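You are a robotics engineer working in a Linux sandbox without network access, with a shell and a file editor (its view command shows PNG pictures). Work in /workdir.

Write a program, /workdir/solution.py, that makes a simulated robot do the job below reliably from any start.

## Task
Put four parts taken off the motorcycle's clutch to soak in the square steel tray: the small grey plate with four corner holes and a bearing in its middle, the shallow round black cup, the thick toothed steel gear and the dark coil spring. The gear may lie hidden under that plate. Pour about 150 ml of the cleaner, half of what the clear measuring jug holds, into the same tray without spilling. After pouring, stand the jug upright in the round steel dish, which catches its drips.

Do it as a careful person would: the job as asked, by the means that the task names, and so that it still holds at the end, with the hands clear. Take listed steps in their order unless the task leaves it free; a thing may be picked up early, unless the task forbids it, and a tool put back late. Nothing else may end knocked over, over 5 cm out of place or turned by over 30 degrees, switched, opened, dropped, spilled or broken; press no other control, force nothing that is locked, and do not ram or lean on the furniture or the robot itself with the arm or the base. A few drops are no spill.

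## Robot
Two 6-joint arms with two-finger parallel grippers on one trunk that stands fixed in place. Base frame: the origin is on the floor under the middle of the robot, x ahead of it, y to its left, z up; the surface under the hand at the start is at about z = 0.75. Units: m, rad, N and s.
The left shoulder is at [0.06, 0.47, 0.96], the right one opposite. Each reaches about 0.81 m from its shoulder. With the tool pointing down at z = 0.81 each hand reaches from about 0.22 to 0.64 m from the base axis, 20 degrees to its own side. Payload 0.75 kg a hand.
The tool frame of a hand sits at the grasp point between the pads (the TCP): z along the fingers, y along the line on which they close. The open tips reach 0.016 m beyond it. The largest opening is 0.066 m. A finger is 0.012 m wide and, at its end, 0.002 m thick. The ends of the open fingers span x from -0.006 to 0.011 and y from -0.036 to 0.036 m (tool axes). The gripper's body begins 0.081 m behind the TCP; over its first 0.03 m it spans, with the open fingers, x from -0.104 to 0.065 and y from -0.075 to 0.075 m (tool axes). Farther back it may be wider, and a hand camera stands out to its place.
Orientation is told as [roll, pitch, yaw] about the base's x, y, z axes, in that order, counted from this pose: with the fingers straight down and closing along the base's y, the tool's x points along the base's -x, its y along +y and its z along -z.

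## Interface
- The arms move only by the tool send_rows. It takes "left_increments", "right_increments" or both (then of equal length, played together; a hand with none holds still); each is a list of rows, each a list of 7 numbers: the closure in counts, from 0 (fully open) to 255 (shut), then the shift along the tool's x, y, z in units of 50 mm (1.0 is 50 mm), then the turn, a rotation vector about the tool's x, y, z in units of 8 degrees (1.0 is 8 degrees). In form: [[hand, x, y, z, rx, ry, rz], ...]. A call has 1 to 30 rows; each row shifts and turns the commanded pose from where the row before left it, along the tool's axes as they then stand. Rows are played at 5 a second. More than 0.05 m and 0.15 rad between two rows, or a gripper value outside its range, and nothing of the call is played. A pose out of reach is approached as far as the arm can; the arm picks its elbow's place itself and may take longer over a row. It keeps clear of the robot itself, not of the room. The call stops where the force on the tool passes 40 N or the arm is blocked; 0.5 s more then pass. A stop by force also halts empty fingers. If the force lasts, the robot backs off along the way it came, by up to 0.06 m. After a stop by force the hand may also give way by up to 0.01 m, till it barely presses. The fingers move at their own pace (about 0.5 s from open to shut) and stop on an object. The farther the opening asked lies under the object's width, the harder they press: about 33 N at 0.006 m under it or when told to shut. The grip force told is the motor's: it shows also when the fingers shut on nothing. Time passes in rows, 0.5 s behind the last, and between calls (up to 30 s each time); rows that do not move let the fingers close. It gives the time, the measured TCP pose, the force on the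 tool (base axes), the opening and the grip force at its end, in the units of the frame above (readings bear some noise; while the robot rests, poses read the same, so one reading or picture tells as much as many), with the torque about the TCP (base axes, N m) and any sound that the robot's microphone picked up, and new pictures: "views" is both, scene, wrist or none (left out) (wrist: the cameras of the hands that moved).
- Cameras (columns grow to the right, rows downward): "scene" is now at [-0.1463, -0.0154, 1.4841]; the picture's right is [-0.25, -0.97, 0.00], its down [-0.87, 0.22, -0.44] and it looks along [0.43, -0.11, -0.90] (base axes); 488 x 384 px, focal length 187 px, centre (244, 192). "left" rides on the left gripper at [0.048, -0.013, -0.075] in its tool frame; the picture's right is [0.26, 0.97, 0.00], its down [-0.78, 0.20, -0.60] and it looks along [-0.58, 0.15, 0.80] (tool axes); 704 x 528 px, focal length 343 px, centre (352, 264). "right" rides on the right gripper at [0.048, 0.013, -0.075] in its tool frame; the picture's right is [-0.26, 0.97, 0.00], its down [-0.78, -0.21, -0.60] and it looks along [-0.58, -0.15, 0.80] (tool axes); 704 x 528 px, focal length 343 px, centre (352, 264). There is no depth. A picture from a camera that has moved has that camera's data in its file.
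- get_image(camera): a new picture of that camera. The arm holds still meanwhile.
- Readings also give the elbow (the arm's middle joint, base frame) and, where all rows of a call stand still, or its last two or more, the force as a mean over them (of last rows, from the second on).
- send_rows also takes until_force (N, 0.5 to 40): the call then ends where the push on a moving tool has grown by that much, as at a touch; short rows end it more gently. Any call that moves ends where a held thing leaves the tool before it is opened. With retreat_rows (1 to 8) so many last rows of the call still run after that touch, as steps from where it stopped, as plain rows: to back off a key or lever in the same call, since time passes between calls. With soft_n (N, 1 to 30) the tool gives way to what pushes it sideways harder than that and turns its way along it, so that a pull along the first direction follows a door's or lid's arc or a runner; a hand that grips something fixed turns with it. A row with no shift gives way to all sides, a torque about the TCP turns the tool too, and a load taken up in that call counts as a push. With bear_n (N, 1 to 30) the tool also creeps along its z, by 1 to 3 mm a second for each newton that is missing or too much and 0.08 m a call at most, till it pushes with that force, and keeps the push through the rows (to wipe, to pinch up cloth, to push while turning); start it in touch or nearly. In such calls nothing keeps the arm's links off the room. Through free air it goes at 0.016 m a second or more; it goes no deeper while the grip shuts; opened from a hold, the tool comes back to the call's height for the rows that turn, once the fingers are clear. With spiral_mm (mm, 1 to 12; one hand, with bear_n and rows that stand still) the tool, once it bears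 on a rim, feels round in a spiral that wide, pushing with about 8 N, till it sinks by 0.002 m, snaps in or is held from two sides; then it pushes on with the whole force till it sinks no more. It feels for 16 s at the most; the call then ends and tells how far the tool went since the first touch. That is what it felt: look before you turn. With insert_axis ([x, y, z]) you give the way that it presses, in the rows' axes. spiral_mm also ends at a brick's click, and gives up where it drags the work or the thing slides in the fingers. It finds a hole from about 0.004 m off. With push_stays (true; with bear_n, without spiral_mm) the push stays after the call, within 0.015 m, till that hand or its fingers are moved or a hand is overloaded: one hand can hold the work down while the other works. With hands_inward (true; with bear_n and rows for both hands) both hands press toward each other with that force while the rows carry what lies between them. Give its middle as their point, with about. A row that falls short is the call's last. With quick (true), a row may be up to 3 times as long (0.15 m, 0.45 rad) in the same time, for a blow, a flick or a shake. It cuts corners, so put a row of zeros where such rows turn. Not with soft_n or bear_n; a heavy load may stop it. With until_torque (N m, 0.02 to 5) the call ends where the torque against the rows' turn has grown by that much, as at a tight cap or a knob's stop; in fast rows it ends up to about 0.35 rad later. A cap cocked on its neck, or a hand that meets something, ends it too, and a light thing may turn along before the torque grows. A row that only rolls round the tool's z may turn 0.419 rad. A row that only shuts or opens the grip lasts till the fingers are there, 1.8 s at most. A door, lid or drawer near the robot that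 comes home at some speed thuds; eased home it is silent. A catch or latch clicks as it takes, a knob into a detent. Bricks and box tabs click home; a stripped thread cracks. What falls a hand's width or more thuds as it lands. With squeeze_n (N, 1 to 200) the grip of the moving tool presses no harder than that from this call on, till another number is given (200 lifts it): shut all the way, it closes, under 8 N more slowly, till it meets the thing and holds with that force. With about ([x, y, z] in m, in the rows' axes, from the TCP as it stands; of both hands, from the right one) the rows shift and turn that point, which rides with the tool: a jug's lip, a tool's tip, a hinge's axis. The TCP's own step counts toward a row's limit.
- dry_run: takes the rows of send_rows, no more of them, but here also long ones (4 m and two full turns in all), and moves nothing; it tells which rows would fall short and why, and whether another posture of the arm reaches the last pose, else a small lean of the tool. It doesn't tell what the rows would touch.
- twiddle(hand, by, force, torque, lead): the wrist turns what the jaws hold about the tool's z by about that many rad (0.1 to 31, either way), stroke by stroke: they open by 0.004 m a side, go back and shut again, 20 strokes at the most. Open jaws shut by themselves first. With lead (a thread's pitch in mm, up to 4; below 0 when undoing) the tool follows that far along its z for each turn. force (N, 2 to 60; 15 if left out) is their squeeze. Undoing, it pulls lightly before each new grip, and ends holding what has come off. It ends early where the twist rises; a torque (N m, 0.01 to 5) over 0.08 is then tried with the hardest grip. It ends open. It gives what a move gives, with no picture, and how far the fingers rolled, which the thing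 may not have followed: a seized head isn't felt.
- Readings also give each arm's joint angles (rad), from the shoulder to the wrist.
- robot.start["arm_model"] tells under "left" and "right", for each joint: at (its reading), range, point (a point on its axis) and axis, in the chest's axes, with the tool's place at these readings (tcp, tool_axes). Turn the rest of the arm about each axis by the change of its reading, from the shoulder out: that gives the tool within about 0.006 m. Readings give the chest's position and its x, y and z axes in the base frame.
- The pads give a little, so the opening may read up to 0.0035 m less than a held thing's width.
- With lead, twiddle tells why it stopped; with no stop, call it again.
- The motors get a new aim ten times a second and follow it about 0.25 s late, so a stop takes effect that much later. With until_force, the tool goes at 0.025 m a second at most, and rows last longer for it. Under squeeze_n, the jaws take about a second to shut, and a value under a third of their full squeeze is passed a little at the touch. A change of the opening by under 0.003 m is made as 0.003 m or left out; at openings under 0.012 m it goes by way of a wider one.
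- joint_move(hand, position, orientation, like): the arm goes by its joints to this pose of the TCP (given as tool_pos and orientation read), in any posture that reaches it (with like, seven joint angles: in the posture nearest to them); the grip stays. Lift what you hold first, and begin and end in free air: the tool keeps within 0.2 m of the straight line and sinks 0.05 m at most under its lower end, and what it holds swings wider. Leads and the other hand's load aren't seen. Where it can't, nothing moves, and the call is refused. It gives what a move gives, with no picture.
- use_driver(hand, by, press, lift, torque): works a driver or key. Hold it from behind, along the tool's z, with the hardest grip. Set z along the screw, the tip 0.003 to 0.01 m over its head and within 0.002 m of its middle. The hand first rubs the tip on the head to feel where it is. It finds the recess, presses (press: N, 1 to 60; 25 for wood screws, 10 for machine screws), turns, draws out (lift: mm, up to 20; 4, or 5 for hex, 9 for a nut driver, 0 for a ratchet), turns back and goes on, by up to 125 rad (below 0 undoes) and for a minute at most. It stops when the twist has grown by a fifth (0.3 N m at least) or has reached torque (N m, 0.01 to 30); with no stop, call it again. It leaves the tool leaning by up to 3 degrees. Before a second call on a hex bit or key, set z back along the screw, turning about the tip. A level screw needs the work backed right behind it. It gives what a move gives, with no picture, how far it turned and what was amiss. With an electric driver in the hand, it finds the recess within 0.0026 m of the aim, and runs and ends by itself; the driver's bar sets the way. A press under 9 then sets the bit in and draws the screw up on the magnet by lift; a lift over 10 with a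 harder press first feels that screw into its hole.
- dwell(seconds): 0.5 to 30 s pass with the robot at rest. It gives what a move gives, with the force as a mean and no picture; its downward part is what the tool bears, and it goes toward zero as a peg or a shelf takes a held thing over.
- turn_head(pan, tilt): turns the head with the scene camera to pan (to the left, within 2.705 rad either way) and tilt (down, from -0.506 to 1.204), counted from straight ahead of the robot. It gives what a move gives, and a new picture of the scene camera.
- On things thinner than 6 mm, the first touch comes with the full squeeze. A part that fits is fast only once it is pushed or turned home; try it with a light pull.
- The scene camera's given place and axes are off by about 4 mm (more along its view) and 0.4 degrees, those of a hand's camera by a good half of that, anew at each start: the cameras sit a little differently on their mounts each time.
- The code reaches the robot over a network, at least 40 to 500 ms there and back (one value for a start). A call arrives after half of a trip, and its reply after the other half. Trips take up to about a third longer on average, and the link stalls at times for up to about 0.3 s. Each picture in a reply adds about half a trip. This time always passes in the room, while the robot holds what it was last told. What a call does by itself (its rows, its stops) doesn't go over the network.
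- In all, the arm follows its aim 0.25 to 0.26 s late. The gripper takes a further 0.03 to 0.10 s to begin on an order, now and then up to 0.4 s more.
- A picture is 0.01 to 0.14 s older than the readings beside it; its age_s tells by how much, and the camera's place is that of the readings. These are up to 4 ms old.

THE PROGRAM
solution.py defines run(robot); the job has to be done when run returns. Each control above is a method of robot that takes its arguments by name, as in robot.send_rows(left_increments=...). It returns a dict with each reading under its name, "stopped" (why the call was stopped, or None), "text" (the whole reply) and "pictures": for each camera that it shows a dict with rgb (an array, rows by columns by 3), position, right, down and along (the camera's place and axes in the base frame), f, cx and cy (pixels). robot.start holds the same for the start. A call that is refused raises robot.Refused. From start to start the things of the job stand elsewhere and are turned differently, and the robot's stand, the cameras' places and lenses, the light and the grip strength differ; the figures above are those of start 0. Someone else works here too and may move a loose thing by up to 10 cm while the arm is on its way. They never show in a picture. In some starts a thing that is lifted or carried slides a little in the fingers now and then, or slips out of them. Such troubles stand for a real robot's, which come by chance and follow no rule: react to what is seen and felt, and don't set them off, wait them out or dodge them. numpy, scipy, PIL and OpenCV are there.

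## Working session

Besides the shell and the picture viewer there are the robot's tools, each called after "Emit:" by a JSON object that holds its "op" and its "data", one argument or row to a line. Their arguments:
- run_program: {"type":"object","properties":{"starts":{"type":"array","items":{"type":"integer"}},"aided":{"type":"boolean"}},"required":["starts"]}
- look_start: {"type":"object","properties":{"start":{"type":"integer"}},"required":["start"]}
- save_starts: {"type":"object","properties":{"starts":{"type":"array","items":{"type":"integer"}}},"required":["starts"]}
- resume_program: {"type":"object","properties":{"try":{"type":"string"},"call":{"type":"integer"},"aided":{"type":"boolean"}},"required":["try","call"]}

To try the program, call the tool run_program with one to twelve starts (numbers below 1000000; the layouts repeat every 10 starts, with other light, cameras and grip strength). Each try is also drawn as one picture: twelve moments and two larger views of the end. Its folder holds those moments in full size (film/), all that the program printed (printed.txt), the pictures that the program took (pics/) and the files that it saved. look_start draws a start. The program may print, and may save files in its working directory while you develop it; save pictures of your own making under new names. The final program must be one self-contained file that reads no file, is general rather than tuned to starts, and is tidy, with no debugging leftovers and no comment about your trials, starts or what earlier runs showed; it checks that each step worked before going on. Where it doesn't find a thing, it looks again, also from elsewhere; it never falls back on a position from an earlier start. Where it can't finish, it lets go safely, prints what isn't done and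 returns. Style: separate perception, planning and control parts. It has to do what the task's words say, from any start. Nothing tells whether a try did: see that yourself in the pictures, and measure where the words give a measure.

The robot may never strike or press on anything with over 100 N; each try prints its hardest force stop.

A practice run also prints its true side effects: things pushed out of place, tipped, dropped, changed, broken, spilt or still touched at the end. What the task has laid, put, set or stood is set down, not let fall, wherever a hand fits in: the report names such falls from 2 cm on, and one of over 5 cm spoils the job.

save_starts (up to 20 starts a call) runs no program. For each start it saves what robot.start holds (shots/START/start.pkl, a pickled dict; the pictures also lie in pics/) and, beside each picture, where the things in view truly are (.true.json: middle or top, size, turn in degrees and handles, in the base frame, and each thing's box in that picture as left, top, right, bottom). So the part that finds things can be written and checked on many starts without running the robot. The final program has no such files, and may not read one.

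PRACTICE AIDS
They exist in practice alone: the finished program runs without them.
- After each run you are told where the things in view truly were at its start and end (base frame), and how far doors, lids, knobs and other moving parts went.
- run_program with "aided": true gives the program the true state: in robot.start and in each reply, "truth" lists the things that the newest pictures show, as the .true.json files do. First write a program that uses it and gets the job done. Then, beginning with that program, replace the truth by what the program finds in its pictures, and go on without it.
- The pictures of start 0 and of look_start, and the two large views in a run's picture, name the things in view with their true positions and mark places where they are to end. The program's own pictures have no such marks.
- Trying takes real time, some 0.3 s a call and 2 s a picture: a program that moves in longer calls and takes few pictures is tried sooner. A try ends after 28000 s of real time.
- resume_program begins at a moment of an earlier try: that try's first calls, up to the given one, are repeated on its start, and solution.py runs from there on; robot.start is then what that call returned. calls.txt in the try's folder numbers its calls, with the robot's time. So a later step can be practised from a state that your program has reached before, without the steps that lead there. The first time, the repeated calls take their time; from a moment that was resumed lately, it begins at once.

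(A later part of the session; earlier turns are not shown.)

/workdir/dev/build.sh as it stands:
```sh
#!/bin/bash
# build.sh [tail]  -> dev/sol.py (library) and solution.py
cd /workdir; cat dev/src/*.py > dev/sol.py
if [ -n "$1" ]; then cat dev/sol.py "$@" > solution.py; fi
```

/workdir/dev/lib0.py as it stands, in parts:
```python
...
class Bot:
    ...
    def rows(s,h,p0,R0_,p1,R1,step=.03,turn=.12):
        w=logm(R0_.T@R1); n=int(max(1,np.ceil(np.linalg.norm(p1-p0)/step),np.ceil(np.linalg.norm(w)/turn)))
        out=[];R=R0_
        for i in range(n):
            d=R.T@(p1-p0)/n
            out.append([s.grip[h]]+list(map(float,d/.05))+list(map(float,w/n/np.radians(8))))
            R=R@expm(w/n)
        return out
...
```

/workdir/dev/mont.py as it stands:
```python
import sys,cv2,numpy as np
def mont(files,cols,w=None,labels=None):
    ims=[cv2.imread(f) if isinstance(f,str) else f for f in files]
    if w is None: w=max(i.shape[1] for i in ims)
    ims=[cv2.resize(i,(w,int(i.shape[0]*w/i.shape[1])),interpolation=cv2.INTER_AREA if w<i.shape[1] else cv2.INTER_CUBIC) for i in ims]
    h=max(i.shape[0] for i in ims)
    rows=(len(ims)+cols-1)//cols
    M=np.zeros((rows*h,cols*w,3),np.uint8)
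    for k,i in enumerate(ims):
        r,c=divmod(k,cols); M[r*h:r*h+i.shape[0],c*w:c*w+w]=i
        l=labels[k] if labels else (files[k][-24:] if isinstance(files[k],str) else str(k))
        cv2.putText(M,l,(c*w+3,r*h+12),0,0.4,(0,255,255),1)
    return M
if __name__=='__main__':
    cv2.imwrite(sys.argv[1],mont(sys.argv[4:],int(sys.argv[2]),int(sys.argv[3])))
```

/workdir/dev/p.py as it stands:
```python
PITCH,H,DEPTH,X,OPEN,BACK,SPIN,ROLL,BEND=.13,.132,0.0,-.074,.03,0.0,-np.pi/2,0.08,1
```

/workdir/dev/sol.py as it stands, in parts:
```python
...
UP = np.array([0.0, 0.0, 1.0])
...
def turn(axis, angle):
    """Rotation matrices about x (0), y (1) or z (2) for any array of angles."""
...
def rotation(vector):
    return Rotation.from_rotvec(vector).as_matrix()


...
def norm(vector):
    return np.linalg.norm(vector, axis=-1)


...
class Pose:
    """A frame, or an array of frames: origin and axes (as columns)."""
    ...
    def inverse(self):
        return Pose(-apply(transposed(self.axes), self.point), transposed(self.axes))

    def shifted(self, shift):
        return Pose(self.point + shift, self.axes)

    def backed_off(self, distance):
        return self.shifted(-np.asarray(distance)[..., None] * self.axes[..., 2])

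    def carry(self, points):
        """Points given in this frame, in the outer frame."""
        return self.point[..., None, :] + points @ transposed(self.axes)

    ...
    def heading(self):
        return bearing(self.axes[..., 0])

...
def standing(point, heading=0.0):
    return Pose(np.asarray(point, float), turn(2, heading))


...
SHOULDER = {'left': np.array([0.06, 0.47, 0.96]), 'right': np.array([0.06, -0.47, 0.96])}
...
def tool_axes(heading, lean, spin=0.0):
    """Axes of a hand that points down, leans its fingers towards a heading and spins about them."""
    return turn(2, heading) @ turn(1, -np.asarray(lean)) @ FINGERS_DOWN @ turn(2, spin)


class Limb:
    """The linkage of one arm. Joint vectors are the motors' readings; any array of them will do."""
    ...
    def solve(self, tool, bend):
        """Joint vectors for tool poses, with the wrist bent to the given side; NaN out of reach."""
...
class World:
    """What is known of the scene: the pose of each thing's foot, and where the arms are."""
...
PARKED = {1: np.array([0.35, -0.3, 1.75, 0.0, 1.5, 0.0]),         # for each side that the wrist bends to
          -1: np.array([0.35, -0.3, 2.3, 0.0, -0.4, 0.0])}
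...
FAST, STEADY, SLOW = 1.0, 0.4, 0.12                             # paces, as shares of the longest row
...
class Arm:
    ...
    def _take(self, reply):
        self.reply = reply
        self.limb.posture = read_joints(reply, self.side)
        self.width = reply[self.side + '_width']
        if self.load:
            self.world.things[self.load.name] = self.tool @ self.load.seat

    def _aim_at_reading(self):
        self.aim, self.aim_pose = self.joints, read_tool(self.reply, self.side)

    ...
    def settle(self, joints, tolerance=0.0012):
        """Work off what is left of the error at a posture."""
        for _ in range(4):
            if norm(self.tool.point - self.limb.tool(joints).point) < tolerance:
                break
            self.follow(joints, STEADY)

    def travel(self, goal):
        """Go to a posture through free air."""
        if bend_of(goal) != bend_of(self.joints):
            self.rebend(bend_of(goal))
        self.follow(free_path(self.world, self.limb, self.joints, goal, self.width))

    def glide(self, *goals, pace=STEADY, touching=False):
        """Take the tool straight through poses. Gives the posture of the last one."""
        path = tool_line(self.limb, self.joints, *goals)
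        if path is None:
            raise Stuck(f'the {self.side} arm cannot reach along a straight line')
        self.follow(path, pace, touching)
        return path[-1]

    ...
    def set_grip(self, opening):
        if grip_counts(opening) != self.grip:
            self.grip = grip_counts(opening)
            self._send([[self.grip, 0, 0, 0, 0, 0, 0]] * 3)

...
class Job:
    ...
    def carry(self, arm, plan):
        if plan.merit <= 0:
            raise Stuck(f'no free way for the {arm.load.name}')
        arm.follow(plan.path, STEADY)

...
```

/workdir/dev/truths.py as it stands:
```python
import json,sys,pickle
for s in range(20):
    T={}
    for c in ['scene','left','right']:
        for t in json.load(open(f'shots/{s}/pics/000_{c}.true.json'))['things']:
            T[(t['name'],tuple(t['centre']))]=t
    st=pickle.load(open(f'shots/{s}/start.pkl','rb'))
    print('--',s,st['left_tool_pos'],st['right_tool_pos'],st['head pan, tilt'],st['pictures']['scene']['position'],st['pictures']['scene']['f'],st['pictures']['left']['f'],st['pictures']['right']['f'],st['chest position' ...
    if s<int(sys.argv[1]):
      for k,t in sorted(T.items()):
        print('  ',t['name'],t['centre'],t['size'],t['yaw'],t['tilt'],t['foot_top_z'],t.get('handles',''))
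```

```bash
cd /workdir && cat dev/src/70_job.py
```

```text
# ======================================================================================
# Control: the job
# ======================================================================================

PARTS = ('plate', 'cup', 'gear', 'spring')
TO_POUR = 150.0     # ml

# Postures, the same for both arms, whose pictures cover the work area from many sides.
SURVEY = np.array([
    [0.57, 0.0, 1.92, 0.06, 1.5, 0.09], [0.12, 0.43, 1.31, 0.76, 1.77, 0.75], [0.82, 0.26, 1.58, 0.72, 0.57, 2.21],
    [1.24, 0.8, 0.65, -0.27, 1.89, -0.45], [1.11, 0.57, 1.21, -0.73, 1.7, -1.86], [1.46, 0.35, 1.35, -0.88, 1.22, -2.79],
    [1.26, 0.05, 1.79, -0.83, 0.71, -1.84]])


@dataclass(frozen=True)
class Sight:
    """How to look at a thing: what has to be in the picture, and from how far and how steeply."""
    subject: np.ndarray
    distances: tuple
    elevations: tuple


SIGHTS = {
    **{name: Sight(rings((0.055, 0.01)), (0.15, 0.36), (0.75, 1.6)) for name in PARTS},
    'tray': Sight(rings((0.11, 0.04)), (0.2, 0.5), (0.6, 1.6)),
    'dish': Sight(rings((0.09, 0.03)), (0.2, 0.5), (0.5, 1.6)),
    'jug': Sight(rings((0.06, 0), (0.075, 0.145)), (0.2, 0.45), (0.25, 0.75)),
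}
JUG_FROM_ABOVE = Sight(rings((0.085, 0.145)), (0.15, 0.35), (0.85, 1.6))


class Lookout:
    """Keeps the picture of the world up to date, with the cameras of the free hands."""

    def __init__(self, world, arms):
        self.world, self.arms = world, arms

    def free_arms(self):
        return [arm for arm in self.arms if arm.load is None]

    def overview(self):
        views = []
        for arm in self.free_arms():
            arm.set_grip(FULL_OPENING)
            for posture in SURVEY:
                arm.travel(posture)
                views.append(arm.look())
            arm.park()
        return views

    def survey(self):
        """Calibrate the arms and find all things."""
        views = []
        for _ in range(2):
            views += self.overview()
            if np.median(calibrate([arm.camera for arm in self.arms], views, 0.09)) > 50:
                break
        for name in ('tray', 'dish', 'jug', 'plate', 'cup', 'spring'):
            self.search(name, views, WORK_AREA)
        plate = self.world.things.get('plate')
        if plate is not None and plate.point[2] > FLOOR + 0.011:
            self.world.things['gear'] = standing(plate.point - 0.015 * UP)
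        else:
            self.search('gear', views, WORK_AREA)

    def search(self, name, views, area):
        """Note where a thing shows best, leaving out what is known to be something else."""
        feet = (FLOOR + 0.002, FLOOR + 0.017) if name in ('plate', 'cup', 'gear') else (FLOOR,)
        for pose, _ in sightings(name, views, area, feet):
            if name not in PARTS or self.world.distance(pose.point + 0.007 * UP, -1.0, (name,)) > 0.002:
                self.world.put(name, pose)
                return True
        return False

    def close_views(self, name, sight, count, seed=0):
        """Pictures of a thing from several sides, by the nearest free hand."""
        pose = self.world.things[name]
        arm = min(self.free_arms(), key=lambda free: norm(pose.point - free.limb.base.point))
        for other in self.free_arms():
            if other is not arm:
                other.park()
        arm.set_grip(FULL_OPENING)
        views = []
        for posture in viewpoints(self.world, arm.camera, pose.carry(sight.subject), count, sight.distances, sight.elevations, seed):
            arm.travel(posture)
            views.append(arm.look())
        return views

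    def locate(self, name):
        """Find a thing from close by: about where it was last seen, or else anywhere. Gives the pictures of it."""
        for seed in range(4):
            last = self.world.things.get(name)
            views = [] if last is None else self.close_views(name, SIGHTS[name], 3, seed)
            if views and name == 'jug':
                views += self.close_views(name, JUG_FROM_ABOVE, 2, seed)
            if views and self.search(name, views, around(last.point, 0.13)):
                if norm(self.world.things[name].point - last.point) < 0.025:
                    return views
            elif not self.search(name, self.overview(), WORK_AREA) and seed:
                break
        raise Stuck(f'the {name} is not to be seen')

    def note_neighbours(self, name, views):
        """Bring up to date the parts that lie open to view beside a part."""
        things = self.world.things
        for other in PARTS:
            if other != name and other in things and norm(things[other].point - things[name].point) < 0.08:
                if self.world.distance(things[other].point + 0.022 * UP, -1.0, (other,)) > 0.002:
                    self.search(other, views, around(things[other].point, 0.025))

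    def unmoved(self, name, views):
        """The pose at which the pictures show a thing, if it is still where it was."""
        last = self.world.things[name]
        pose, fit = refit(name, views, last) if views else (last, 0.0)
        return pose if fit > APPEARANCE[name].least_fit and norm(pose.point - last.point) < 0.01 else None

    def watch(self, name, worker):
        """Whether a thing is still where it was, as the other hand sees it."""
        watcher, = (arm for arm in self.arms if arm is not worker)
        sight, pose = SIGHTS[name], self.world.things[name]
        views = []
        for posture in viewpoints(self.world, watcher.camera, pose.carry(sight.subject), 2, sight.distances, sight.elevations):
            watcher.travel(posture)
            views.append(watcher.look())
            if self.unmoved(name, views):
                break
        watcher.park()
        return self.unmoved(name, views) is not None

    def gauge(self, holder):
        """See how the jug sits in the hand. Gives the millilitres in it, if they can be read."""
        for seed in range(3):
            views = self.close_views('jug', SIGHTS['jug'], 3, seed)
            pose, fit = refit_jug(views, self.world.things['jug']) if views else (None, 0.0)
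            if fit > 0.16:
                holder.load = replace(holder.load, seat=holder.tool.inverse() @ pose)
                self.world.things['jug'] = pose
                return jug_contents(views, pose)
        raise Stuck('the jug is not to be seen in the hand')


class Job:
    """The steps of the job. Each can be begun again after a mishap, and goes on from what it then finds."""

    def __init__(self, robot):
        self.robot, self.world = robot, World()
        self.arms = [Arm(robot, side, self.world) for side in SHOULDER]
        self.lookout = Lookout(self.world, self.arms)
        self.origin = None          # from where the thing in the hand was taken
        self.failed_headings = {name: [] for name in PARTS}
        self.full_readings = []     # ml in the jug before anything is poured
        self.pouring_begun = False
        self.tilt_error = 0.0       # by how much the jug has to tip farther than reckoned

    @property
    def holder(self):
        return next((arm for arm in self.arms if arm.load), None)

    def prepare(self):
        for arm in self.arms:
            arm.jump(PARKED[1])
        self.lookout.survey()

    # ---- taking and setting down

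    def take(self, arm, plan):
        """Come up to a thing, see that it is still there, and close the fingers on it."""
        load, name = plan.load, plan.load.name
        before = load.outlook(plan.tool)
        arm.set_grip(FULL_OPENING if name in PARTS else load.opening)
        arm.travel(arm.limb.solve(before.shifted(0.04 * load.by_handle * UP + 0.01 * UP), plan.bend))
        arm.settle(arm.glide(before))
        if name in PARTS:
            seen = self.lookout.unmoved(name, [arm.look()])
        else:
            seen = self.lookout.watch(name, arm) and self.world.things[name]
        if not seen:
            raise Stuck(f'the {name} has been moved')
        tool = plan.tool.shifted(seen.point - self.world.things[name].point)
        self.world.things[name] = self.origin = tool @ load.seat
        arm.set_grip(load.opening)
        arm.settle(arm.glide(tool.towards(load.stand_off(tool), [0.4])[0]))
        arm.glide(tool, pace=SLOW, touching=True)
        if norm(arm.tool.point - tool.point) < 0.007:
            arm.set_grip(0)
            if -0.007 < arm.width - load.width < 0.005 and (arm.width > 0.002 or load.width < 0.004):
                arm.load = load
                return
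        self.let_go(arm, load)
        if name in PARTS:
            self.failed_headings[name].append(bearing(tool.axes[:, 2]))
        raise Stuck(f'the fingers missed the {name}')

    def lift(self, arm, height):
        """Raise the load straight up, to a height of its foot."""
        goal = arm.tool.shifted((height - self.world.things[arm.load.name].point[2]) * UP)
        arm.settle(arm.glide(goal, pace=SLOW * 2), 0.004)

    def set_down(self, arm, tool):
        """Lower the load till the hand is at a pose, open the fingers and leave."""
        arm.settle(arm.glide(tool.shifted(0.02 * UP)), 0.002)
        arm.glide(tool, pace=SLOW, touching=True)
        self.let_go(arm, arm.load)

    def let_go(self, arm, load):
        arm.load = None
        arm.set_grip(load.opening)
        clear = load.stand_off(arm.tool)
        arm.glide(clear, clear.shifted((0.05 if load.by_handle else 0.015) * UP), pace=SLOW * 2, touching=True)

    # ---- the parts

    def soak(self, name):
        if self.holder is None:
            if 'tray' not in self.world.things:
                self.lookout.locate('tray')
            views = self.lookout.locate(name)
            if self.world.in_tray(name):
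                return
            self.lookout.note_neighbours(name, views)
            self.take(*self.choose_pick(name, views))
        self.place_part(self.holder)
        self.lookout.locate(name)
        if not self.world.in_tray(name):
            raise Stuck(f'the {name} is not in the tray')

    def choose_pick(self, name, views):
        """The hand for a part, and its plan: the nearer hand, unless it cannot take the part or put it in the tray."""
        part = self.world.things[name]
        clutter = clutter_map(views, part)
        for arm in sorted(self.arms, key=lambda arm: norm(self.world.things['tray'].point + part.point - 2 * arm.limb.base.point)):
            self.park_free_arms(but=arm)
            plan = plan_pick(self.world, arm.limb, name, clutter, self.failed_headings[name])
            if plan.load and plan_place(self.world, arm.limb, plan.load).merit > 0:
                return arm, plan
        raise Stuck(f'no hand can bring the {name} to the tray')

    def place_part(self, arm):
        self.lift(arm, CARRY_HEIGHT['part'])
        for _ in range(3):
            plan = plan_place(self.world, arm.limb, arm.load)
            if plan.merit <= 0:
                raise Stuck(f'no room for the {arm.load.name} in the tray')
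            self.carry_over(arm, plan.tool @ arm.load.seat, CARRY_HEIGHT['part'])
            if self.lookout.watch('tray', arm):
                return self.set_down(arm, plan.tool)
            self.lookout.locate('tray')
            self.park_free_arms()
        raise Stuck('the tray does not stay in its place')

    def carry_over(self, arm, pose, height):
        """Bring the load to hover over a pose, with its lowest point at a height."""
        lowest = pose.carry(HULLS[arm.load.name])[:, 2].min()
        self.carry(arm, plan_carry(self.world, arm.limb, arm.joints, arm.load, pose.shifted((height - lowest) * UP)))

    def carry(self, arm, plan):
        if plan.merit <= 0:
            raise Stuck(f'no free way for the {arm.load.name}')
        arm.follow(plan.path, STEADY)

    def park_free_arms(self, but=None):
        for arm in self.lookout.free_arms():
            if arm is not but:
                arm.park()

    # ---- the jug

    def take_jug(self, steps):
        """Lift the jug by its handle, after turning it if the handle is in no good place for the steps to come."""
        for name in ('tray', 'dish'):
            self.lookout.locate(name)
        for turns in range(3):
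            views = self.lookout.locate('jug')
            self.note_contents(jug_contents(views, self.world.things['jug']))
            self.park_free_arms()
            arm = min(self.arms, key=lambda arm: norm(self.world.things['dish'].point - arm.limb.base.point))
            plan = plan_jug_grip(self.world, arm.limb, steps)
            if plan.merit > (0 if turns else 0.5):
                self.take(arm, plan)
                self.lift(arm, CARRY_HEIGHT['jug'])
                return
            self.turn_jug(handy_heading(self.world, arm.limb, steps))
        raise Stuck('no grip on the handle serves')

    def turn_jug(self, heading):
        arm, plan = max(((arm, plan_rim_grip(self.world, arm.limb, heading)) for arm in self.arms), key=lambda pair: pair[1].merit)
        if plan.merit <= 0:
            raise Stuck('the jug cannot be turned')
        self.take(arm, plan)
        goal = standing(self.origin.point, heading)
        self.lift(arm, goal.point[2] + TURNING_LIFT)
        self.carry_over(arm, goal, goal.point[2] + TURNING_LIFT)
        self.set_down(arm, arm.load.tool_for(goal))

    def pour(self):
        """Pour in portions, reading the jug between them, till the amount is reached."""
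        if self.holder is None:
            self.take_jug((plan_pour, plan_stand))
        arm = self.holder
        self.note_contents(self.lookout.gauge(arm))
        tipped = None
        for portion in range(8):
            if tipped is None:
                self.park_free_arms()
                self.carry(arm, plan_pour(self.world, arm.limb, arm.joints, arm.load))
            contents = self.lookout.gauge(arm)
            if contents is None:
                raise Stuck('the level in the jug cannot be read')
            self.note_contents(contents)
            missing = TO_POUR - (np.median(self.full_readings) - contents)
            if missing < 8:
                return
            if tipped is not None:
                self.tilt_error = tipped - tilt_retaining(contents)
            if not self.lookout.watch('tray', arm):
                self.lookout.locate('tray')
                tipped = None
                continue
            tipped = tilt_retaining(contents - (missing - 35 if missing > 90 else missing)) + self.tilt_error
            self.tip(arm, min(tipped, STEEPEST_POUR), tilt_retaining(contents) - 0.12)
        raise Stuck('the amount was not reached')

    def note_contents(self, contents):
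        if contents is not None and not self.pouring_begun:
            self.full_readings.append(contents)

    def tip(self, arm, tilt, dry_tilt):
        """Tip the jug over the tray, slowly from where it may begin to flow, and right it again."""
        heading = self.world.things['jug'].heading()

        def sweep(start, end, pace):
            poses = pouring(self.world.things['tray'], heading, np.linspace(start, end, 8))
            arm.glide(*(arm.load.tool_for(poses[i]) for i in range(8)), pace=pace)

        self.pouring_begun = True
        sweep(0, dry_tilt, STEADY)
        sweep(dry_tilt, tilt, SLOW)
        arm.wait(5)
        sweep(tilt, 0, STEADY)

    def stand_jug(self):
        if self.holder is None:
            if self.stands_in_dish():
                return
            self.take_jug((plan_stand,))
            self.lookout.gauge(self.holder)
        arm = self.holder
        for _ in range(3):
            self.park_free_arms()
            self.carry(arm, plan_stand(self.world, arm.limb, arm.joints, arm.load))
            self.lookout.gauge(arm)
            if self.lookout.watch('dish', arm):
                goal = standing(at_height(self.world.things['dish'].point, DISH_FLOOR - 0.002), self.world.things['jug'].heading())
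                arm.glide(arm.load.tool_for(standing(at_height(goal.point, CARRY_HEIGHT['jug'] - 0.01), goal.heading())))
                self.set_down(arm, arm.load.tool_for(goal))
                break
            self.lookout.locate('dish')
        if self.holder or not self.stands_in_dish():
            raise Stuck('the jug does not stand in the dish')

    def stands_in_dish(self):
        views = self.lookout.locate('jug')
        jug, _ = refit_jug(views, self.world.things['jug'])
        if not self.lookout.unmoved('dish', views):
            self.lookout.locate('dish')
        return norm((jug.point - self.world.things['dish'].point)[:2]) < 0.02 and jug.tilt() < 0.08

    # ---- mishaps

    def persist(self, step, *arguments, tries=5):
        """Do a step, beginning it again after each mishap. Tells whether it was done."""
        for _ in range(tries):
            try:
                step(*arguments)
                return True
            except (Stuck, Stopped, self.robot.Refused) as trouble:
                print(f'{step.__name__} {" ".join(arguments)}: {trouble}')
                self.safely(self.draw_back)
        self.safely(self.put_back)
        return False

    def safely(self, step):
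        try:
            step()
        except (Stuck, Stopped, self.robot.Refused) as trouble:
            print(f'{step.__name__}: {trouble}')

    def draw_back(self):
        """Get the free hands up and out of the way."""
        for arm in self.lookout.free_arms():
            if self.world.headroom(arm.limb, arm.joints) < 0:
                arm.glide(arm.tool.shifted(0.04 * UP), touching=True)
            arm.park()

    def put_back(self):
        """Set down what is still held, where it was taken from."""
        arm = self.holder
        if arm:
            self.carry_over(arm, self.origin, CARRY_HEIGHT['jug'])
            self.set_down(arm, arm.load.tool_for(self.origin))


def run(robot):
    job = Job(robot)
    if not job.persist(job.prepare, tries=2):
        print('Not done: everything; the arms could not look over the work area.')
        return
    undone = [f'the {name} is not in the tray' for name in PARTS if not job.persist(job.soak, name)]
    if not job.persist(job.pour):
        undone.append('the cleaner is not poured')
    if not job.persist(job.stand_jug):
        undone.append('the jug is not in the dish')
    job.safely(job.park_free_arms)
    print('Not done: ' + '; '.join(undone) if undone else 'Done.')
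```

Emit:
{"op": "resume_program", "data": {
  "try": "014_start1",
  "call": 199,
  "aided": true
}}

```text
start 1: the program ran to its end; ended at 612 s after 45 calls; force stops 0; side effects: oil jug is still touched; picture: runs/020_start1/film.png
truly, at the start (base frame, m): clutch lifter plate middle [0.632, 0.116, 0.774], turned -112.0 degrees; steel soaking tray middle [0.365, 0.188, 0.77], turned 167.0 degrees; oil spinner cup middle [0.585, 0.094, 0.76], turned -90.0 degrees; primary drive gear middle [0.639, 0.129, 0.76], turned -90.0 degrees; used clutch spring middle [0.572, 0.25, 0.759], turned -90.0 degrees; measuring jug middle [0.389, -0.05, 0.822], turned -90.0 degrees; steel bolt dish middle [0.548, -0.2, 0.766], turned -83.0 degrees; wire brush middle [0.265, -0.22, 0.77], turned 88.0 degrees; blue plastic scraper middle [0.374, -0.194, 0.761], turned 85.0 degrees; small washer middle [0.683, -0.175, 0.751], turned -90.0 degrees; black side panel middle [0.653, 0.101, 0.762], turned -90.0 degrees
truly, at the end (base frame, m): clutch lifter plate middle [0.412, 0.213, 0.76], turned -61.0 degrees; steel soaking tray middle [0.365, 0.188, 0.77], turned 167.0 degrees; oil spinner cup middle [0.335, 0.15, 0.761], turned 158.0 degrees; primary drive gear middle [0.404, 0.15, 0.761], turned -90.0 degrees; used clutch spring middle [0.33, 0.229, 0.763], turned 89.0 degrees; measuring jug middle [0.388, -0.05, 0.891], turned -96.0 degrees; steel bolt dish middle [0.548, -0.2, 0.766], turned -83.0 degrees; wire brush middle [0.265, -0.22, 0.77], turned 88.0 degrees; black side panel middle [0.653, 0.101, 0.762], turned -90.0 degrees; clutch flange bolt middle [0.667, 0.084, 0.758], turned 72.0 degrees; clutch flange bolt middle [0.683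, 0.095, 0.757], turned 64.0 degrees; new friction plate middle [0.515, -0.448, 0.76], turned -57.0 degrees; clutch flange bolt middle [0.686, 0.107, 0.757], turned 61.0 degrees; clutch flange bolt middle [0.686, 0.12, 0.757], turned 57.0 degrees; low round stool middle [0.566, 0.603, 0.833], turned -90.0 degrees; steel socket middle [0.681, 0.172, 0.765], turned -163.0 degrees
err [0. 1. 0.] | 0.00 w30.0 G0 t0 y-90 [-25  72  14] | 0.00 w8.8 G22 t0 y-91 [-27  71  13] | 0.04 w8.0 G22 t7 y-95 [-29  72  10] | 0.27 w8.0 G22 t7 y-95 [-31  75  10] | 0.39 w8.0 G22 t7 y-95 [-28  72   8] | 0.51 w8.0 G22 t7 y-96 [-31  74  11] | 0.63 w8.0 G22 t7 y-95 [-28  72   8] | 0.75 w8.0 G21 t7 y-96 [-31  74  10] | 0.87 w8.0 G22 t7 y-95 [-28  72   8] | 0.99 w8.0 G22 t7 y-96 [-31  74  10] | 1.07 w8.0 G22 t7 y-96 [-28  72   9]
```

```bash
cd /workdir && ls runs/020_start1 runs | head -60; tail -n 46 runs/020_start1/calls.txt | cut -c1-200; ls runs/019_start1 2>/dev/null; cat runs/019_start1/printed.txt 2>/dev/null | cut -c1-1500;  cat runs/018_start1/printed.txt 2>/dev/null | cut -c1-1500; cat runs/017_start1/printed.txt 2>/dev/null | cut -c1-1500
```

```text
runs:
002_start0
003_start0
004_start0
004_start2
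005_start0
005_start2
006_start0
007_start0
008_start0
009_start0
010_start1
011_start0
011_start12
011_start15
011_start2
011_start3
011_start4
011_start5
011_start6
011_start7
011_start8
011_start9
012_start0
013_start0
014_start1
014_start2
014_start3
014_start5
015_start2
015_start3
016_start22
016_start23
017_start2
018_start1
019_start1
020_start1

runs/020_start1:
calls.txt
film
film.png
printed.txt
solution.py
199 514.7 s send_rows
200 516.4 s send_rows
201 521.7 s send_rows
202 523.7 s send_rows
203 525.0 s send_rows
204 526.9 s send_rows
205 528.2 s send_rows
206 529.8 s send_rows
207 531.3 s send_rows
208 532.6 s send_rows
209 535.3 s send_rows
210 537.0 s send_rows
211 539.1 s send_rows
212 541.0 s send_rows
213 542.9 s send_rows
214 544.4 s send_rows
215 546.8 s send_rows
216 548.9 s send_rows
217 551.4 s send_rows
218 553.5 s send_rows
219 555.7 s send_rows
220 558.2 s send_rows
221 560.3 s send_rows
222 562.5 s send_rows
223 564.9 s send_rows
224 567.0 s send_rows
225 569.1 s send_rows
226 571.6 s send_rows
227 573.8 s send_rows
228 576.0 s send_rows
229 578.5 s send_rows
230 580.6 s send_rows
231 582.7 s send_rows
232 585.2 s send_rows
233 587.3 s send_rows
234 589.4 s send_rows
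235 591.7 s send_rows
236 593.8 s send_rows
237 596.0 s send_rows
238 598.4 s send_rows
239 600.6 s send_rows
240 602.7 s send_rows
241 605.0 s send_rows
242 607.1 s send_rows
243 609.2 s send_rows
244 611.7 s send_rows
calls.txt
film
film.png
printed.txt
solution.py
err [-0.  0. -0.] | 0.00 w27.9 G0 t0 y-90 [17 62  2] | 0.00 w5.0 G22 t0 y-92 [16 55  5] | 0.02 w4.8 G22 t6 y-90 [23 57  4] | 0.07 w6.3 G22 t5 y-90 [41 57 12] | 0.63 w6.1 G22 t4 y-90 [39 56  9] | 0.75 w6.1 G22 t4 y-90 [42 59 11] | 0.87 w6.1 G22 t4 y-90 [40 56  9] | 0.99 w6.1 G22 t4 y-90 [42 59 10] | 1.11 w6.1 G22 t4 y-90 [40 56  9] | 1.23 w5.5 G22 t6 y-89 [42 60  5]
545.2 w0.0050 G22 (5, 0.789) | 546.4 w0.0050 G22 (5, 0.789) | 547.5 w0.0050 G22 (5, 0.789) | 548.6 w0.0050 G22 (5, 0.79) | 549.7 w0.0050 G22 (5, 0.79) | 550.9 w0.0050 G22 (5, 0.79) | 552.0 w0.0050 G22 (5, 0.79) | 553.2 w0.0050 G22 (5, 0.79) | 554.2 w0.0050 G22 (5, 0.79) | 555.4 w0.0050 G22 (5, 0.791) | 556.5 w0.0050 G22 (5, 0.791) | 557.6 w0.0050 G22 (5, 0.791) | 558.7 w0.0050 G22 (5, 0.791) | 559.8 w0.0050 G22 (5, 0.791) | 561.0 w0.0050 G23 (5, 0.792) | 562.3 w0.0256 G1 (39, 0.724) | 564.1 w0.0048 G22 (14, 0.768) | 565.9 w0.0048 G22 (14, 0.777) | 567.6 w0.0048 G22 (15, 0.759) | 569.4 w0.0048 G22 (15, 0.771) | 571.1 w0.0048 G22 (15, 0.76)
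```

View /workdir/runs/020_start1/film.png

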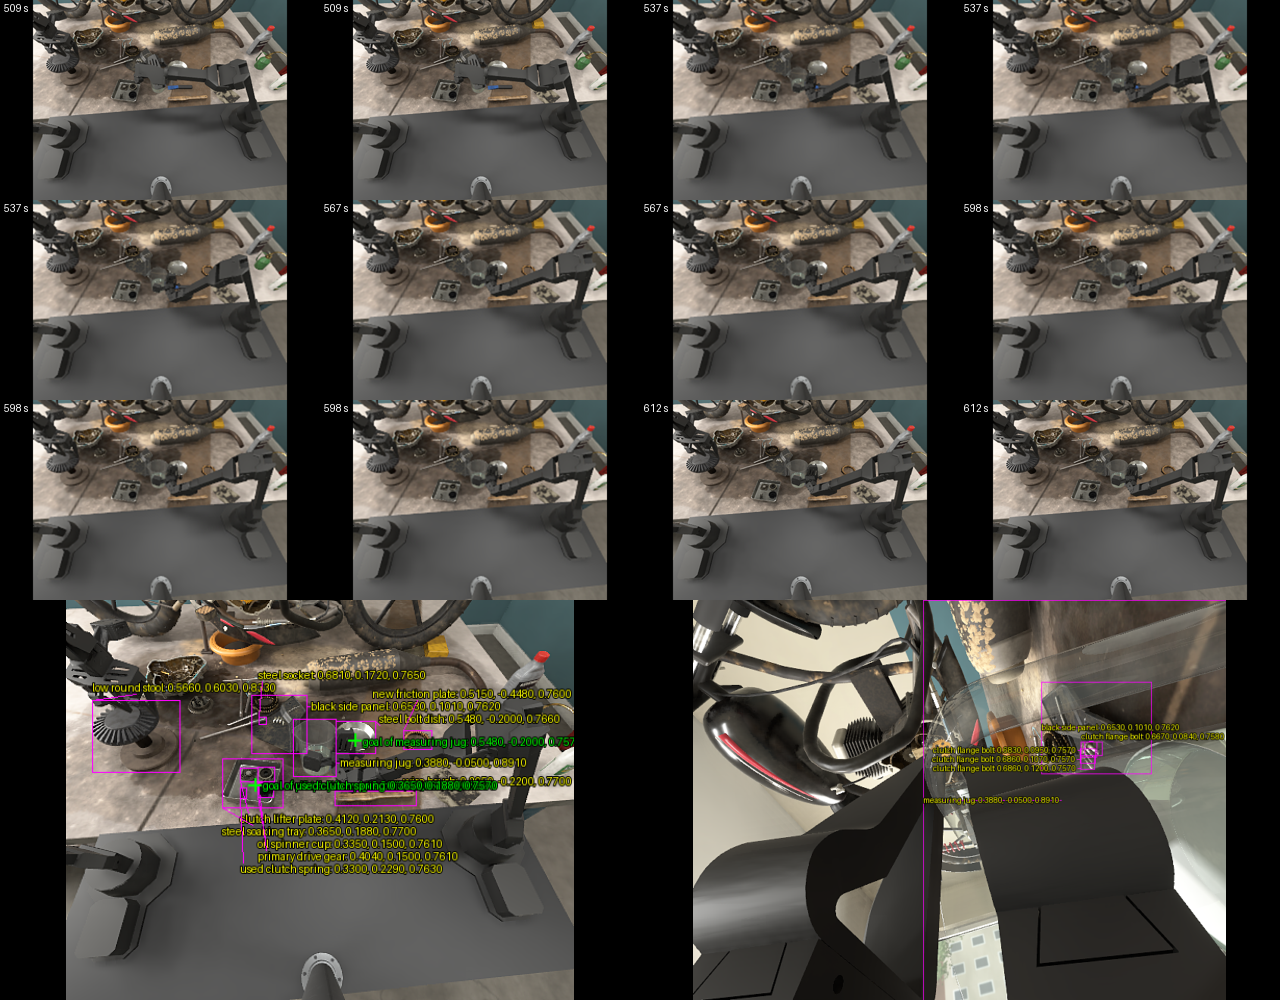

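```bash
cd /workdir && cat > dev/x8.py <<'EOF'


np.set_printoptions(suppress=True,precision=2,linewidth=200)
class Bare(Arm):
    def __init__(s,robot,side,world):
        s.robot,s.side,s.world=robot,side,world;s.limb,s.told=world.limbs[side],Limb(side);s.grip,s.load=255,None
        s.extra_lag={1:np.zeros(6),-1:np.zeros(6)};s._take(robot.start);s._aim_at_reading()
CORR=np.array([-0.0196, 0.0054, -0.0017, 0.0868, -0.0183, -0.0045, 0.0003, 0.0027, -0.0005, 0.0015, -0.0026, -0.0, 0.0009, -0.0024, -0.0002, 0.0051, -0.0058])
def run(robot):
    w=World();w.limbs['left'].posture=PARKED[1];a=Bare(robot,'right',w);out=[];a.grip=0
    l=a.limb;l.offsets=CORR[:6];l.base=Pose(SHOULDER['right']+CORR[12:15],rotation([*CORR[15:],0]))
    jug=standing([.3905,-.0312,.75],np.radians(90.5));w.things['jug']=jug
    hold=Pose(np.array([X,0,H]),turn(1,-ROLL)@tool_axes(-np.pi/2,np.pi/2-PITCH,SPIN))@Pose(np.array([-.003,0,DEPTH]),np.eye(3))
    tool=jug@hold;before=tool.backed_off(.065)
    a.set_grip(OPEN);a.travel(l.solve(before.shifted(.04*UP),BEND));a.settle(a.glide(before));a.settle(a.glide(tool.backed_off(.03)))
    a.glide(tool,pace=SLOW,touching=True);out.append('err %s'%((a.tool.point-tool.point)*1e3).round())
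    last=[None];dist=[0]
    def note():
        r=a.reply;t=[t for t in r['truth'] if t['name']=='measuring jug'][0]
        seat=(Limb('right').tool(a.joints).inverse().carry(np.array([t['centre']]))[0]*1e3).round()
        if last[0] is None or norm(seat-last[0])>5 or r['right_grasp_force']<18: out.append('%.1fs %.2f w%.1f G%.0f t%d y%d %s'%(r['time_s'],dist[0],a.width*1e3,r['right_grasp_force'],t['tilt'],t['yaw'],seat.astype(int)));last[0]=seat
    note();a.set_grip(0);last[0]=None;note()
    send=a._send
    def short(rows,**o):
        for i in range(0,len(rows),2):
            send(rows[i:i+2],**o);note()
    a._send=short
    up=standing(jug.point+.07*UP,jug.heading());up=Pose(up.point,up.axes@turn(1,-BACK))
    goals=[Pose(jug.point+z*UP,up.axes if z>.03 else jug.axes) for z in (.02,.04,.06,.07)]+[up.shifted(np.array([0,y,0])) for k in range(3) for y in (-.08,0,.04,0)]
    p=jug.point
    for g in goals:
        try: a.glide(g@hold,pace=.25)
        except Stopped as e: out.append(str(e)[:60]);break
        dist[0]+=norm(g.point-p);p=g.point;note()
    last[0]=None;note()
    print(' | '.join(out))
EOF
dev/build.sh dev/x8.py dev/p.py
```

```text
(no output)
```

Emit:
{"op": "resume_program", "data": {
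  "try": "014_start1",
  "call": 199,
  "aided": true
}}

```text
start 1: the program ran to its end; ended at 624 s after 77 calls; force stops 0; side effects: oil jug is still touched; picture: runs/021_start1/film.png
truly, at the start (base frame, m): clutch lifter plate middle [0.632, 0.116, 0.774], turned -112.0 degrees; steel soaking tray middle [0.365, 0.188, 0.77], turned 167.0 degrees; oil spinner cup middle [0.585, 0.094, 0.76], turned -90.0 degrees; primary drive gear middle [0.639, 0.129, 0.76], turned -90.0 degrees; used clutch spring middle [0.572, 0.25, 0.759], turned -90.0 degrees; measuring jug middle [0.389, -0.05, 0.822], turned -90.0 degrees; steel bolt dish middle [0.548, -0.2, 0.766], turned -83.0 degrees; wire brush middle [0.265, -0.22, 0.77], turned 88.0 degrees; blue plastic scraper middle [0.374, -0.194, 0.761], turned 85.0 degrees; small washer middle [0.683, -0.175, 0.751], turned -90.0 degrees; black side panel middle [0.653, 0.101, 0.762], turned -90.0 degrees
truly, at the end (base frame, m): clutch lifter plate middle [0.412, 0.213, 0.76], turned -61.0 degrees; steel soaking tray middle [0.365, 0.188, 0.77], turned 167.0 degrees; oil spinner cup middle [0.335, 0.15, 0.761], turned 158.0 degrees; primary drive gear middle [0.404, 0.15, 0.761], turned -90.0 degrees; used clutch spring middle [0.33, 0.229, 0.763], turned 89.0 degrees; measuring jug middle [0.387, -0.049, 0.891], turned -96.0 degrees; steel bolt dish middle [0.548, -0.2, 0.766], turned -83.0 degrees; wire brush middle [0.265, -0.22, 0.77], turned 88.0 degrees; black side panel middle [0.653, 0.101, 0.762], turned -90.0 degrees; clutch flange bolt middle [0.667, 0.084, 0.758], turned 72.0 degrees; clutch flange bolt middle [0.683, 0.095, 0.757], turned 64.0 degrees; new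 friction plate middle [0.515, -0.448, 0.76], turned -57.0 degrees; clutch flange bolt middle [0.686, 0.107, 0.757], turned 61.0 degrees; clutch flange bolt middle [0.686, 0.12, 0.757], turned 57.0 degrees; low round stool middle [0.566, 0.603, 0.833], turned -90.0 degrees; steel socket middle [0.681, 0.172, 0.765], turned -163.0 degrees
err [ 0.  0. -0.] | 534.4s 0.00 w30.0 G0 t0 y-90 [-26  71  15] | 536.2s 0.00 w8.4 G22 t1 y-92 [-28  71  14] | 552.9s 0.07 w7.8 G22 t7 y-96 [-29  72   9] | 624.0s 0.79 w8.0 G22 t6 y-96 [-30  73  11]
```

```bash
cd /workdir && cat dev/devlog.py dev/x2.py dev/load.py dev/lg; cat dev/u7.py; ls runs/014_start2; timeout 60 python3 dev/truths.py 2>/dev/null | head -30
```

```text
import pickle,time,traceback
np.set_printoptions(suppress=True,precision=4,linewidth=200)
LOG=[]
def log(*a): LOG.append(' '.join(str(x) for x in a))
class Spy:
    def __init__(s,robot): s.r=robot;s.start=robot.start;s.Refused=robot.Refused;s.n=0;s.truth={};s.seat={};s.t=0;s.last=robot.start;s.note(robot.start)
    def note(s,r):
        s.t=r.get('time_s',s.t)
        if 'left_tool_pos' in r: s.hands=np.round([r['left_tool_pos'],r['right_tool_pos']],2).tolist()
        for t in r.get('truth') or []:
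            o=s.truth.get(t['name'])
            held=[a for j in JOB for a in j.arms if a.load and NAMES[a.load.name]==t['name']]
            if held and 'left_tool_pos' in r:
                a=held[0];seat=a.limb.tool(read_joints(r,a.side)).inverse().carry(np.array([t['centre']],float))[0];last=s.seat.get(t['name'])
                if last is None or norm(seat-last)>.003: log('   ~seat',t['name'].split()[-1],s.n,(seat*1e3).round(0),'t',t.get('tilt'),'w%.4f'%r[a.side+'_width']);s.seat[t['name']]=seat
            elif not held:
                s.seat.pop(t['name'],0)
                if o and t['name'] in NAMES.values() and norm(np.subtract(o['centre'],t['centre']))>.0035: log('   ~FREE',t['name'],'@%d-%d'%(o['n'],s.n),o['centre'],'->',t['centre'],'y',t.get('yaw'),'t',t.get('tilt'),s.hands)
            s.truth[t['name']]=dict(t,n=s.n)
    def __getattr__(s,name):
        def f(**kw):
            r=getattr(s.r,name)(**kw);s.n+=1;s.note(r);s.last=r
            if r.get('stopped'): log('   STOP',s.n,r['stopped'])
            if r.get('sound') or 'sound' in r.get('text','').lower(): log('   SOUND',s.n,[l for l in r['text'].split('\n') if 'sound' in l.lower()])
            return r
        return f
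NAMES={'plate':'clutch lifter plate','tray':'steel soaking tray','cup':'oil spinner cup','gear':'primary drive gear','spring':'used clutch spring','jug':'measuring jug','dish':'steel bolt dish'}
def true_pose(T,k):
    t=T[NAMES[k]];c=np.array(t['centre']);c[2]=t['foot_top_z'][0];a=np.radians(t['yaw'])
    if k=='jug': return standing(c-.0155*along(np.array(a)),a+np.pi)
    if k=='plate': return standing(c,a+np.pi/4)
    if k=='spring': return standing(at_height(c,t['centre'][2]-.009),a+np.pi/2)
    return standing(c,a)
SHOTS=[];TAG=[''];SPY=[];JOB=[]
def hd(t): return '%s h%.0f l%.2f'%(t.point.round(3),np.degrees(bearing(t.axes[:,2])),np.arccos(-t.axes[2,2]))
def ps(p): return '%s y%.0f t%.1f'%(p.point.round(4),np.degrees(p.heading()),np.degrees(p.tilt()))
def show(x):
    if isinstance(x,Arm): return x.side
    if isinstance(x,Plan): return 'Plan(%.2f %s)'%(x.merit,hd(x.tool) if x.tool else '')
    if isinstance(x,Pose): return ps(x)
    if isinstance(x,(float,np.floating)): return '%.3f'%x
    if isinstance(x,tuple) and len(x)==2 and isinstance(x[0],Pose): return ps(x[0])+' f%.2f'%x[1]
    if isinstance(x,list) and x and isinstance(x[0],View): return 'V%d+%d'%(getattr(x[0],'i',-1),len(x))
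    if isinstance(x,list) and x and isinstance(x[0],tuple): return '; '.join(show(y) for y in x[:3])
    if isinstance(x,(str,bool,int)) or x is None: return str(x)
    return ''
def traced(f,tag=False,after=None):
    def g(*a,**k):
        n=SPY[0].n if SPY else 0;t=time.process_time();head=f.__name__+' '+' '.join(filter(None,map(show,a)))
        if tag: TAG.append(f.__name__+':'+next((x for x in a if isinstance(x,str)),''));log('>',n,'%.0fs'%SPY[0].t,head)
        try: r=f(*a,**k)
        finally:
            if tag: TAG.pop()
        if not tag or after: log('  ',SPY[0].n if SPY else 0,head if not tag else f.__name__,'=',show(r),after(*a) if after else '','(%.0fs)'%(time.process_time()-t) if time.process_time()-t>3 and not tag else '')
        return r
    g.__name__=f.__name__
    return g
def instrument():
    G=globals()
    for k in ('plan_pick','plan_place','sightings','refit_jug','jug_contents','handy_heading'): G[k]=traced(G[k])
    for k in ('locate','watch','gauge','overview'): setattr(Lookout,k,traced(getattr(Lookout,k),True))
    for k in ('soak','take','turn_jug','pour','tip','stand_jug','set_down','carry','lift'): setattr(Job,k,traced(getattr(Job,k),True))
    un=Lookout.unmoved
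    def unmoved(s,name,views):
        if views: p,f=refit(name,views,s.world.things[name]);log('   unmoved',name,show(views),'f%.2f'%f,((p.point-s.world.things[name].point)*1e3).round(1))
        return un(s,name,views)
    Lookout.unmoved=unmoved
    gl=Arm.glide
    def glide(s,*goals,**k):
        r=gl(s,*goals,**k)
        if k.get('touching') or s.load: log('   glide',s.robot.n,s.side,'err',((s.tool.point-goals[-1].point)*1e3).round(1),np.degrees(rotation_vector(s.tool.axes@goals[-1].axes.T)).round(1),'w%.4f'%s.width)
        return r
    Arm.glide=glide
    wt=Arm.wait
    def wait(s,sec):
        wt(s,sec);t=s.robot.truth.get(NAMES['jug'],{});log('   tipped',ps(s.world.things['jug']),'true',t.get('tilt'),t.get('centre'),t.get('foot_top_z'))
    Arm.wait=wait
    sg=Arm.set_grip
    def set_grip(s,o):
        sg(s,o)
        if o==0: log('   shut',s.robot.n,s.side,'w%.4f'%s.width,'F',s.reply[s.side+'_grasp_force'])
    Arm.set_grip=set_grip
    lk=Arm.look
    def look(s):
        v=lk(s);v.i=len(SHOTS);SHOTS.append(dict(side=s.side,pic=s.robot.last['pictures'][s.side],bend=bend_of(s.joints),width=s.width,hiding=s.world.other_arm(s.limb),truth=dict(s.robot.truth),n=s.robot.n,tag=TAG[-1],postures={h:l.posture for h,l in s.world.limbs.items()},things=dict((k,(p.point,p.axes)) for k,p in s.world.things.items())));return v
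    Arm.look=look
    ji=Job.__init__
    def init(s,r): ji(s,r);JOB.append(s)
    Job.__init__=init
def dump(robot):
    open('log.txt','w').write('\n'.join(LOG)+'\n')
    pickle.dump(dict(start=robot.start,shots=SHOTS,corr={a.side:a.camera.correction for a in JOB[0].arms}),open('data.pkl','wb'))
_run=run
def run(robot):
    robot=Spy(robot);SPY.append(robot);instrument()
    try: _run(robot)
    except Exception: print(traceback.format_exc()[-700:])
    finally: dump(robot)
import sys,pickle,glob,time;sys.path.insert(0,'dev')
exec(open('dev/sol.py').read());exec(open('dev/devlog.py').read())
from mont import mont
def load(run):
    D=pickle.load(open(run+'/data.pkl','rb'));C={h:Camera(Limb(h),D['start']) for h in SHOULDER}
    for h in C: C[h].correct(np.r_[D['corr'][h],np.zeros(17-len(D['corr'][h]))])
    V=[]
    for s in D['shots']:
        v=View(C[s['side']],s['pic'],s['bend'],s.get('width',.066),s['hiding']);v.tag=s['tag'];v.truth=s['truth'];v.n=s['n'];v.shot=s;V.append(v)
    return V
RUNS=['runs/010_start1']+sorted(glob.glob('runs/011_*'))
def flat(v,o,a,b,n,res,gamma=.7):
    I,J=np.meshgrid(np.arange(n),np.arange(n),indexing='ij')
    P=o+(I[...,None]-n/2)*res*np.array(a)+(J[...,None]-n/2)*res*np.array(b)
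    im=cv2.remap(v.rgb,v.project(P).astype(np.float32),None,cv2.INTER_CUBIC).clip(0,1)
    return np.ascontiguousarray((255*im[...,::-1]**gamma).astype(np.uint8))
def ticks(im,res):
    n=len(im);s=int(round(.01/res))
    for k in range(n//2%s,n,s):
        im[k,n//2%s::s]=(0,0,255) if k==n//2 else (0,255,255);im[k,n//2]=(0,0,255);im[k,:4]=im[-4:,k]=(0,255,255)
    return im
def bgr(v,g=.8): return np.ascontiguousarray((255*v.rgb[...,::-1]**g).astype(np.uint8))
#!/bin/bash
# lg RUN 'from-regex' 'keep-regex' maxlines
sed -n "/$2/,\$p" /workdir/runs/$1/log.txt | grep -E "$3" | cut -c1-150 | head -${4:-30}
exec(open('dev/load.py').read())
W=World()
for h in SHOULDER: W.limbs[h].posture=PARKED[1]
L=W.limbs['left'];q=PARKED[1]
for g in list(SURVEY)+[PARKED[1]]:
    P=free_path(W,L,q,g,.066);c,r=L.spheres(P);print(round((c[...,2]-r)[:,:-7].min(),3),end=' ');q=g
for run in (RUNS[4],RUNS[7]):
    D=pickle.load(open(run+'/data.pkl','rb'))
    W.things={k:true_pose(D['shots'][-1]['truth'],k) for k in ('jug','tray','dish')};t=time.time()
    h=handy_heading(W,W.limbs['right'],(plan_pour,plan_stand));print(np.degrees(h),time.time()-t,[show(plan_rim_grip(W,l,h)) for l in W.limbs.values()],time.time()-t)
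    W.things['jug']=standing(W.things['jug'].point,h);print(show(plan_jug_grip(W,W.limbs['right'],(plan_pour,plan_stand))))
calls.txt
data.pkl
film
film.png
log.txt
pics
printed.txt
solution.py
-- 0 [0.3186, 0.1555, 1.0364] [0.3365, -0.1092, 0.9953] [-0.25, 1.114] [-0.1463 -0.0154  1.4841] 186.9 342.8 342.8 [-0.0001, 0.0001, 0.9599]
```

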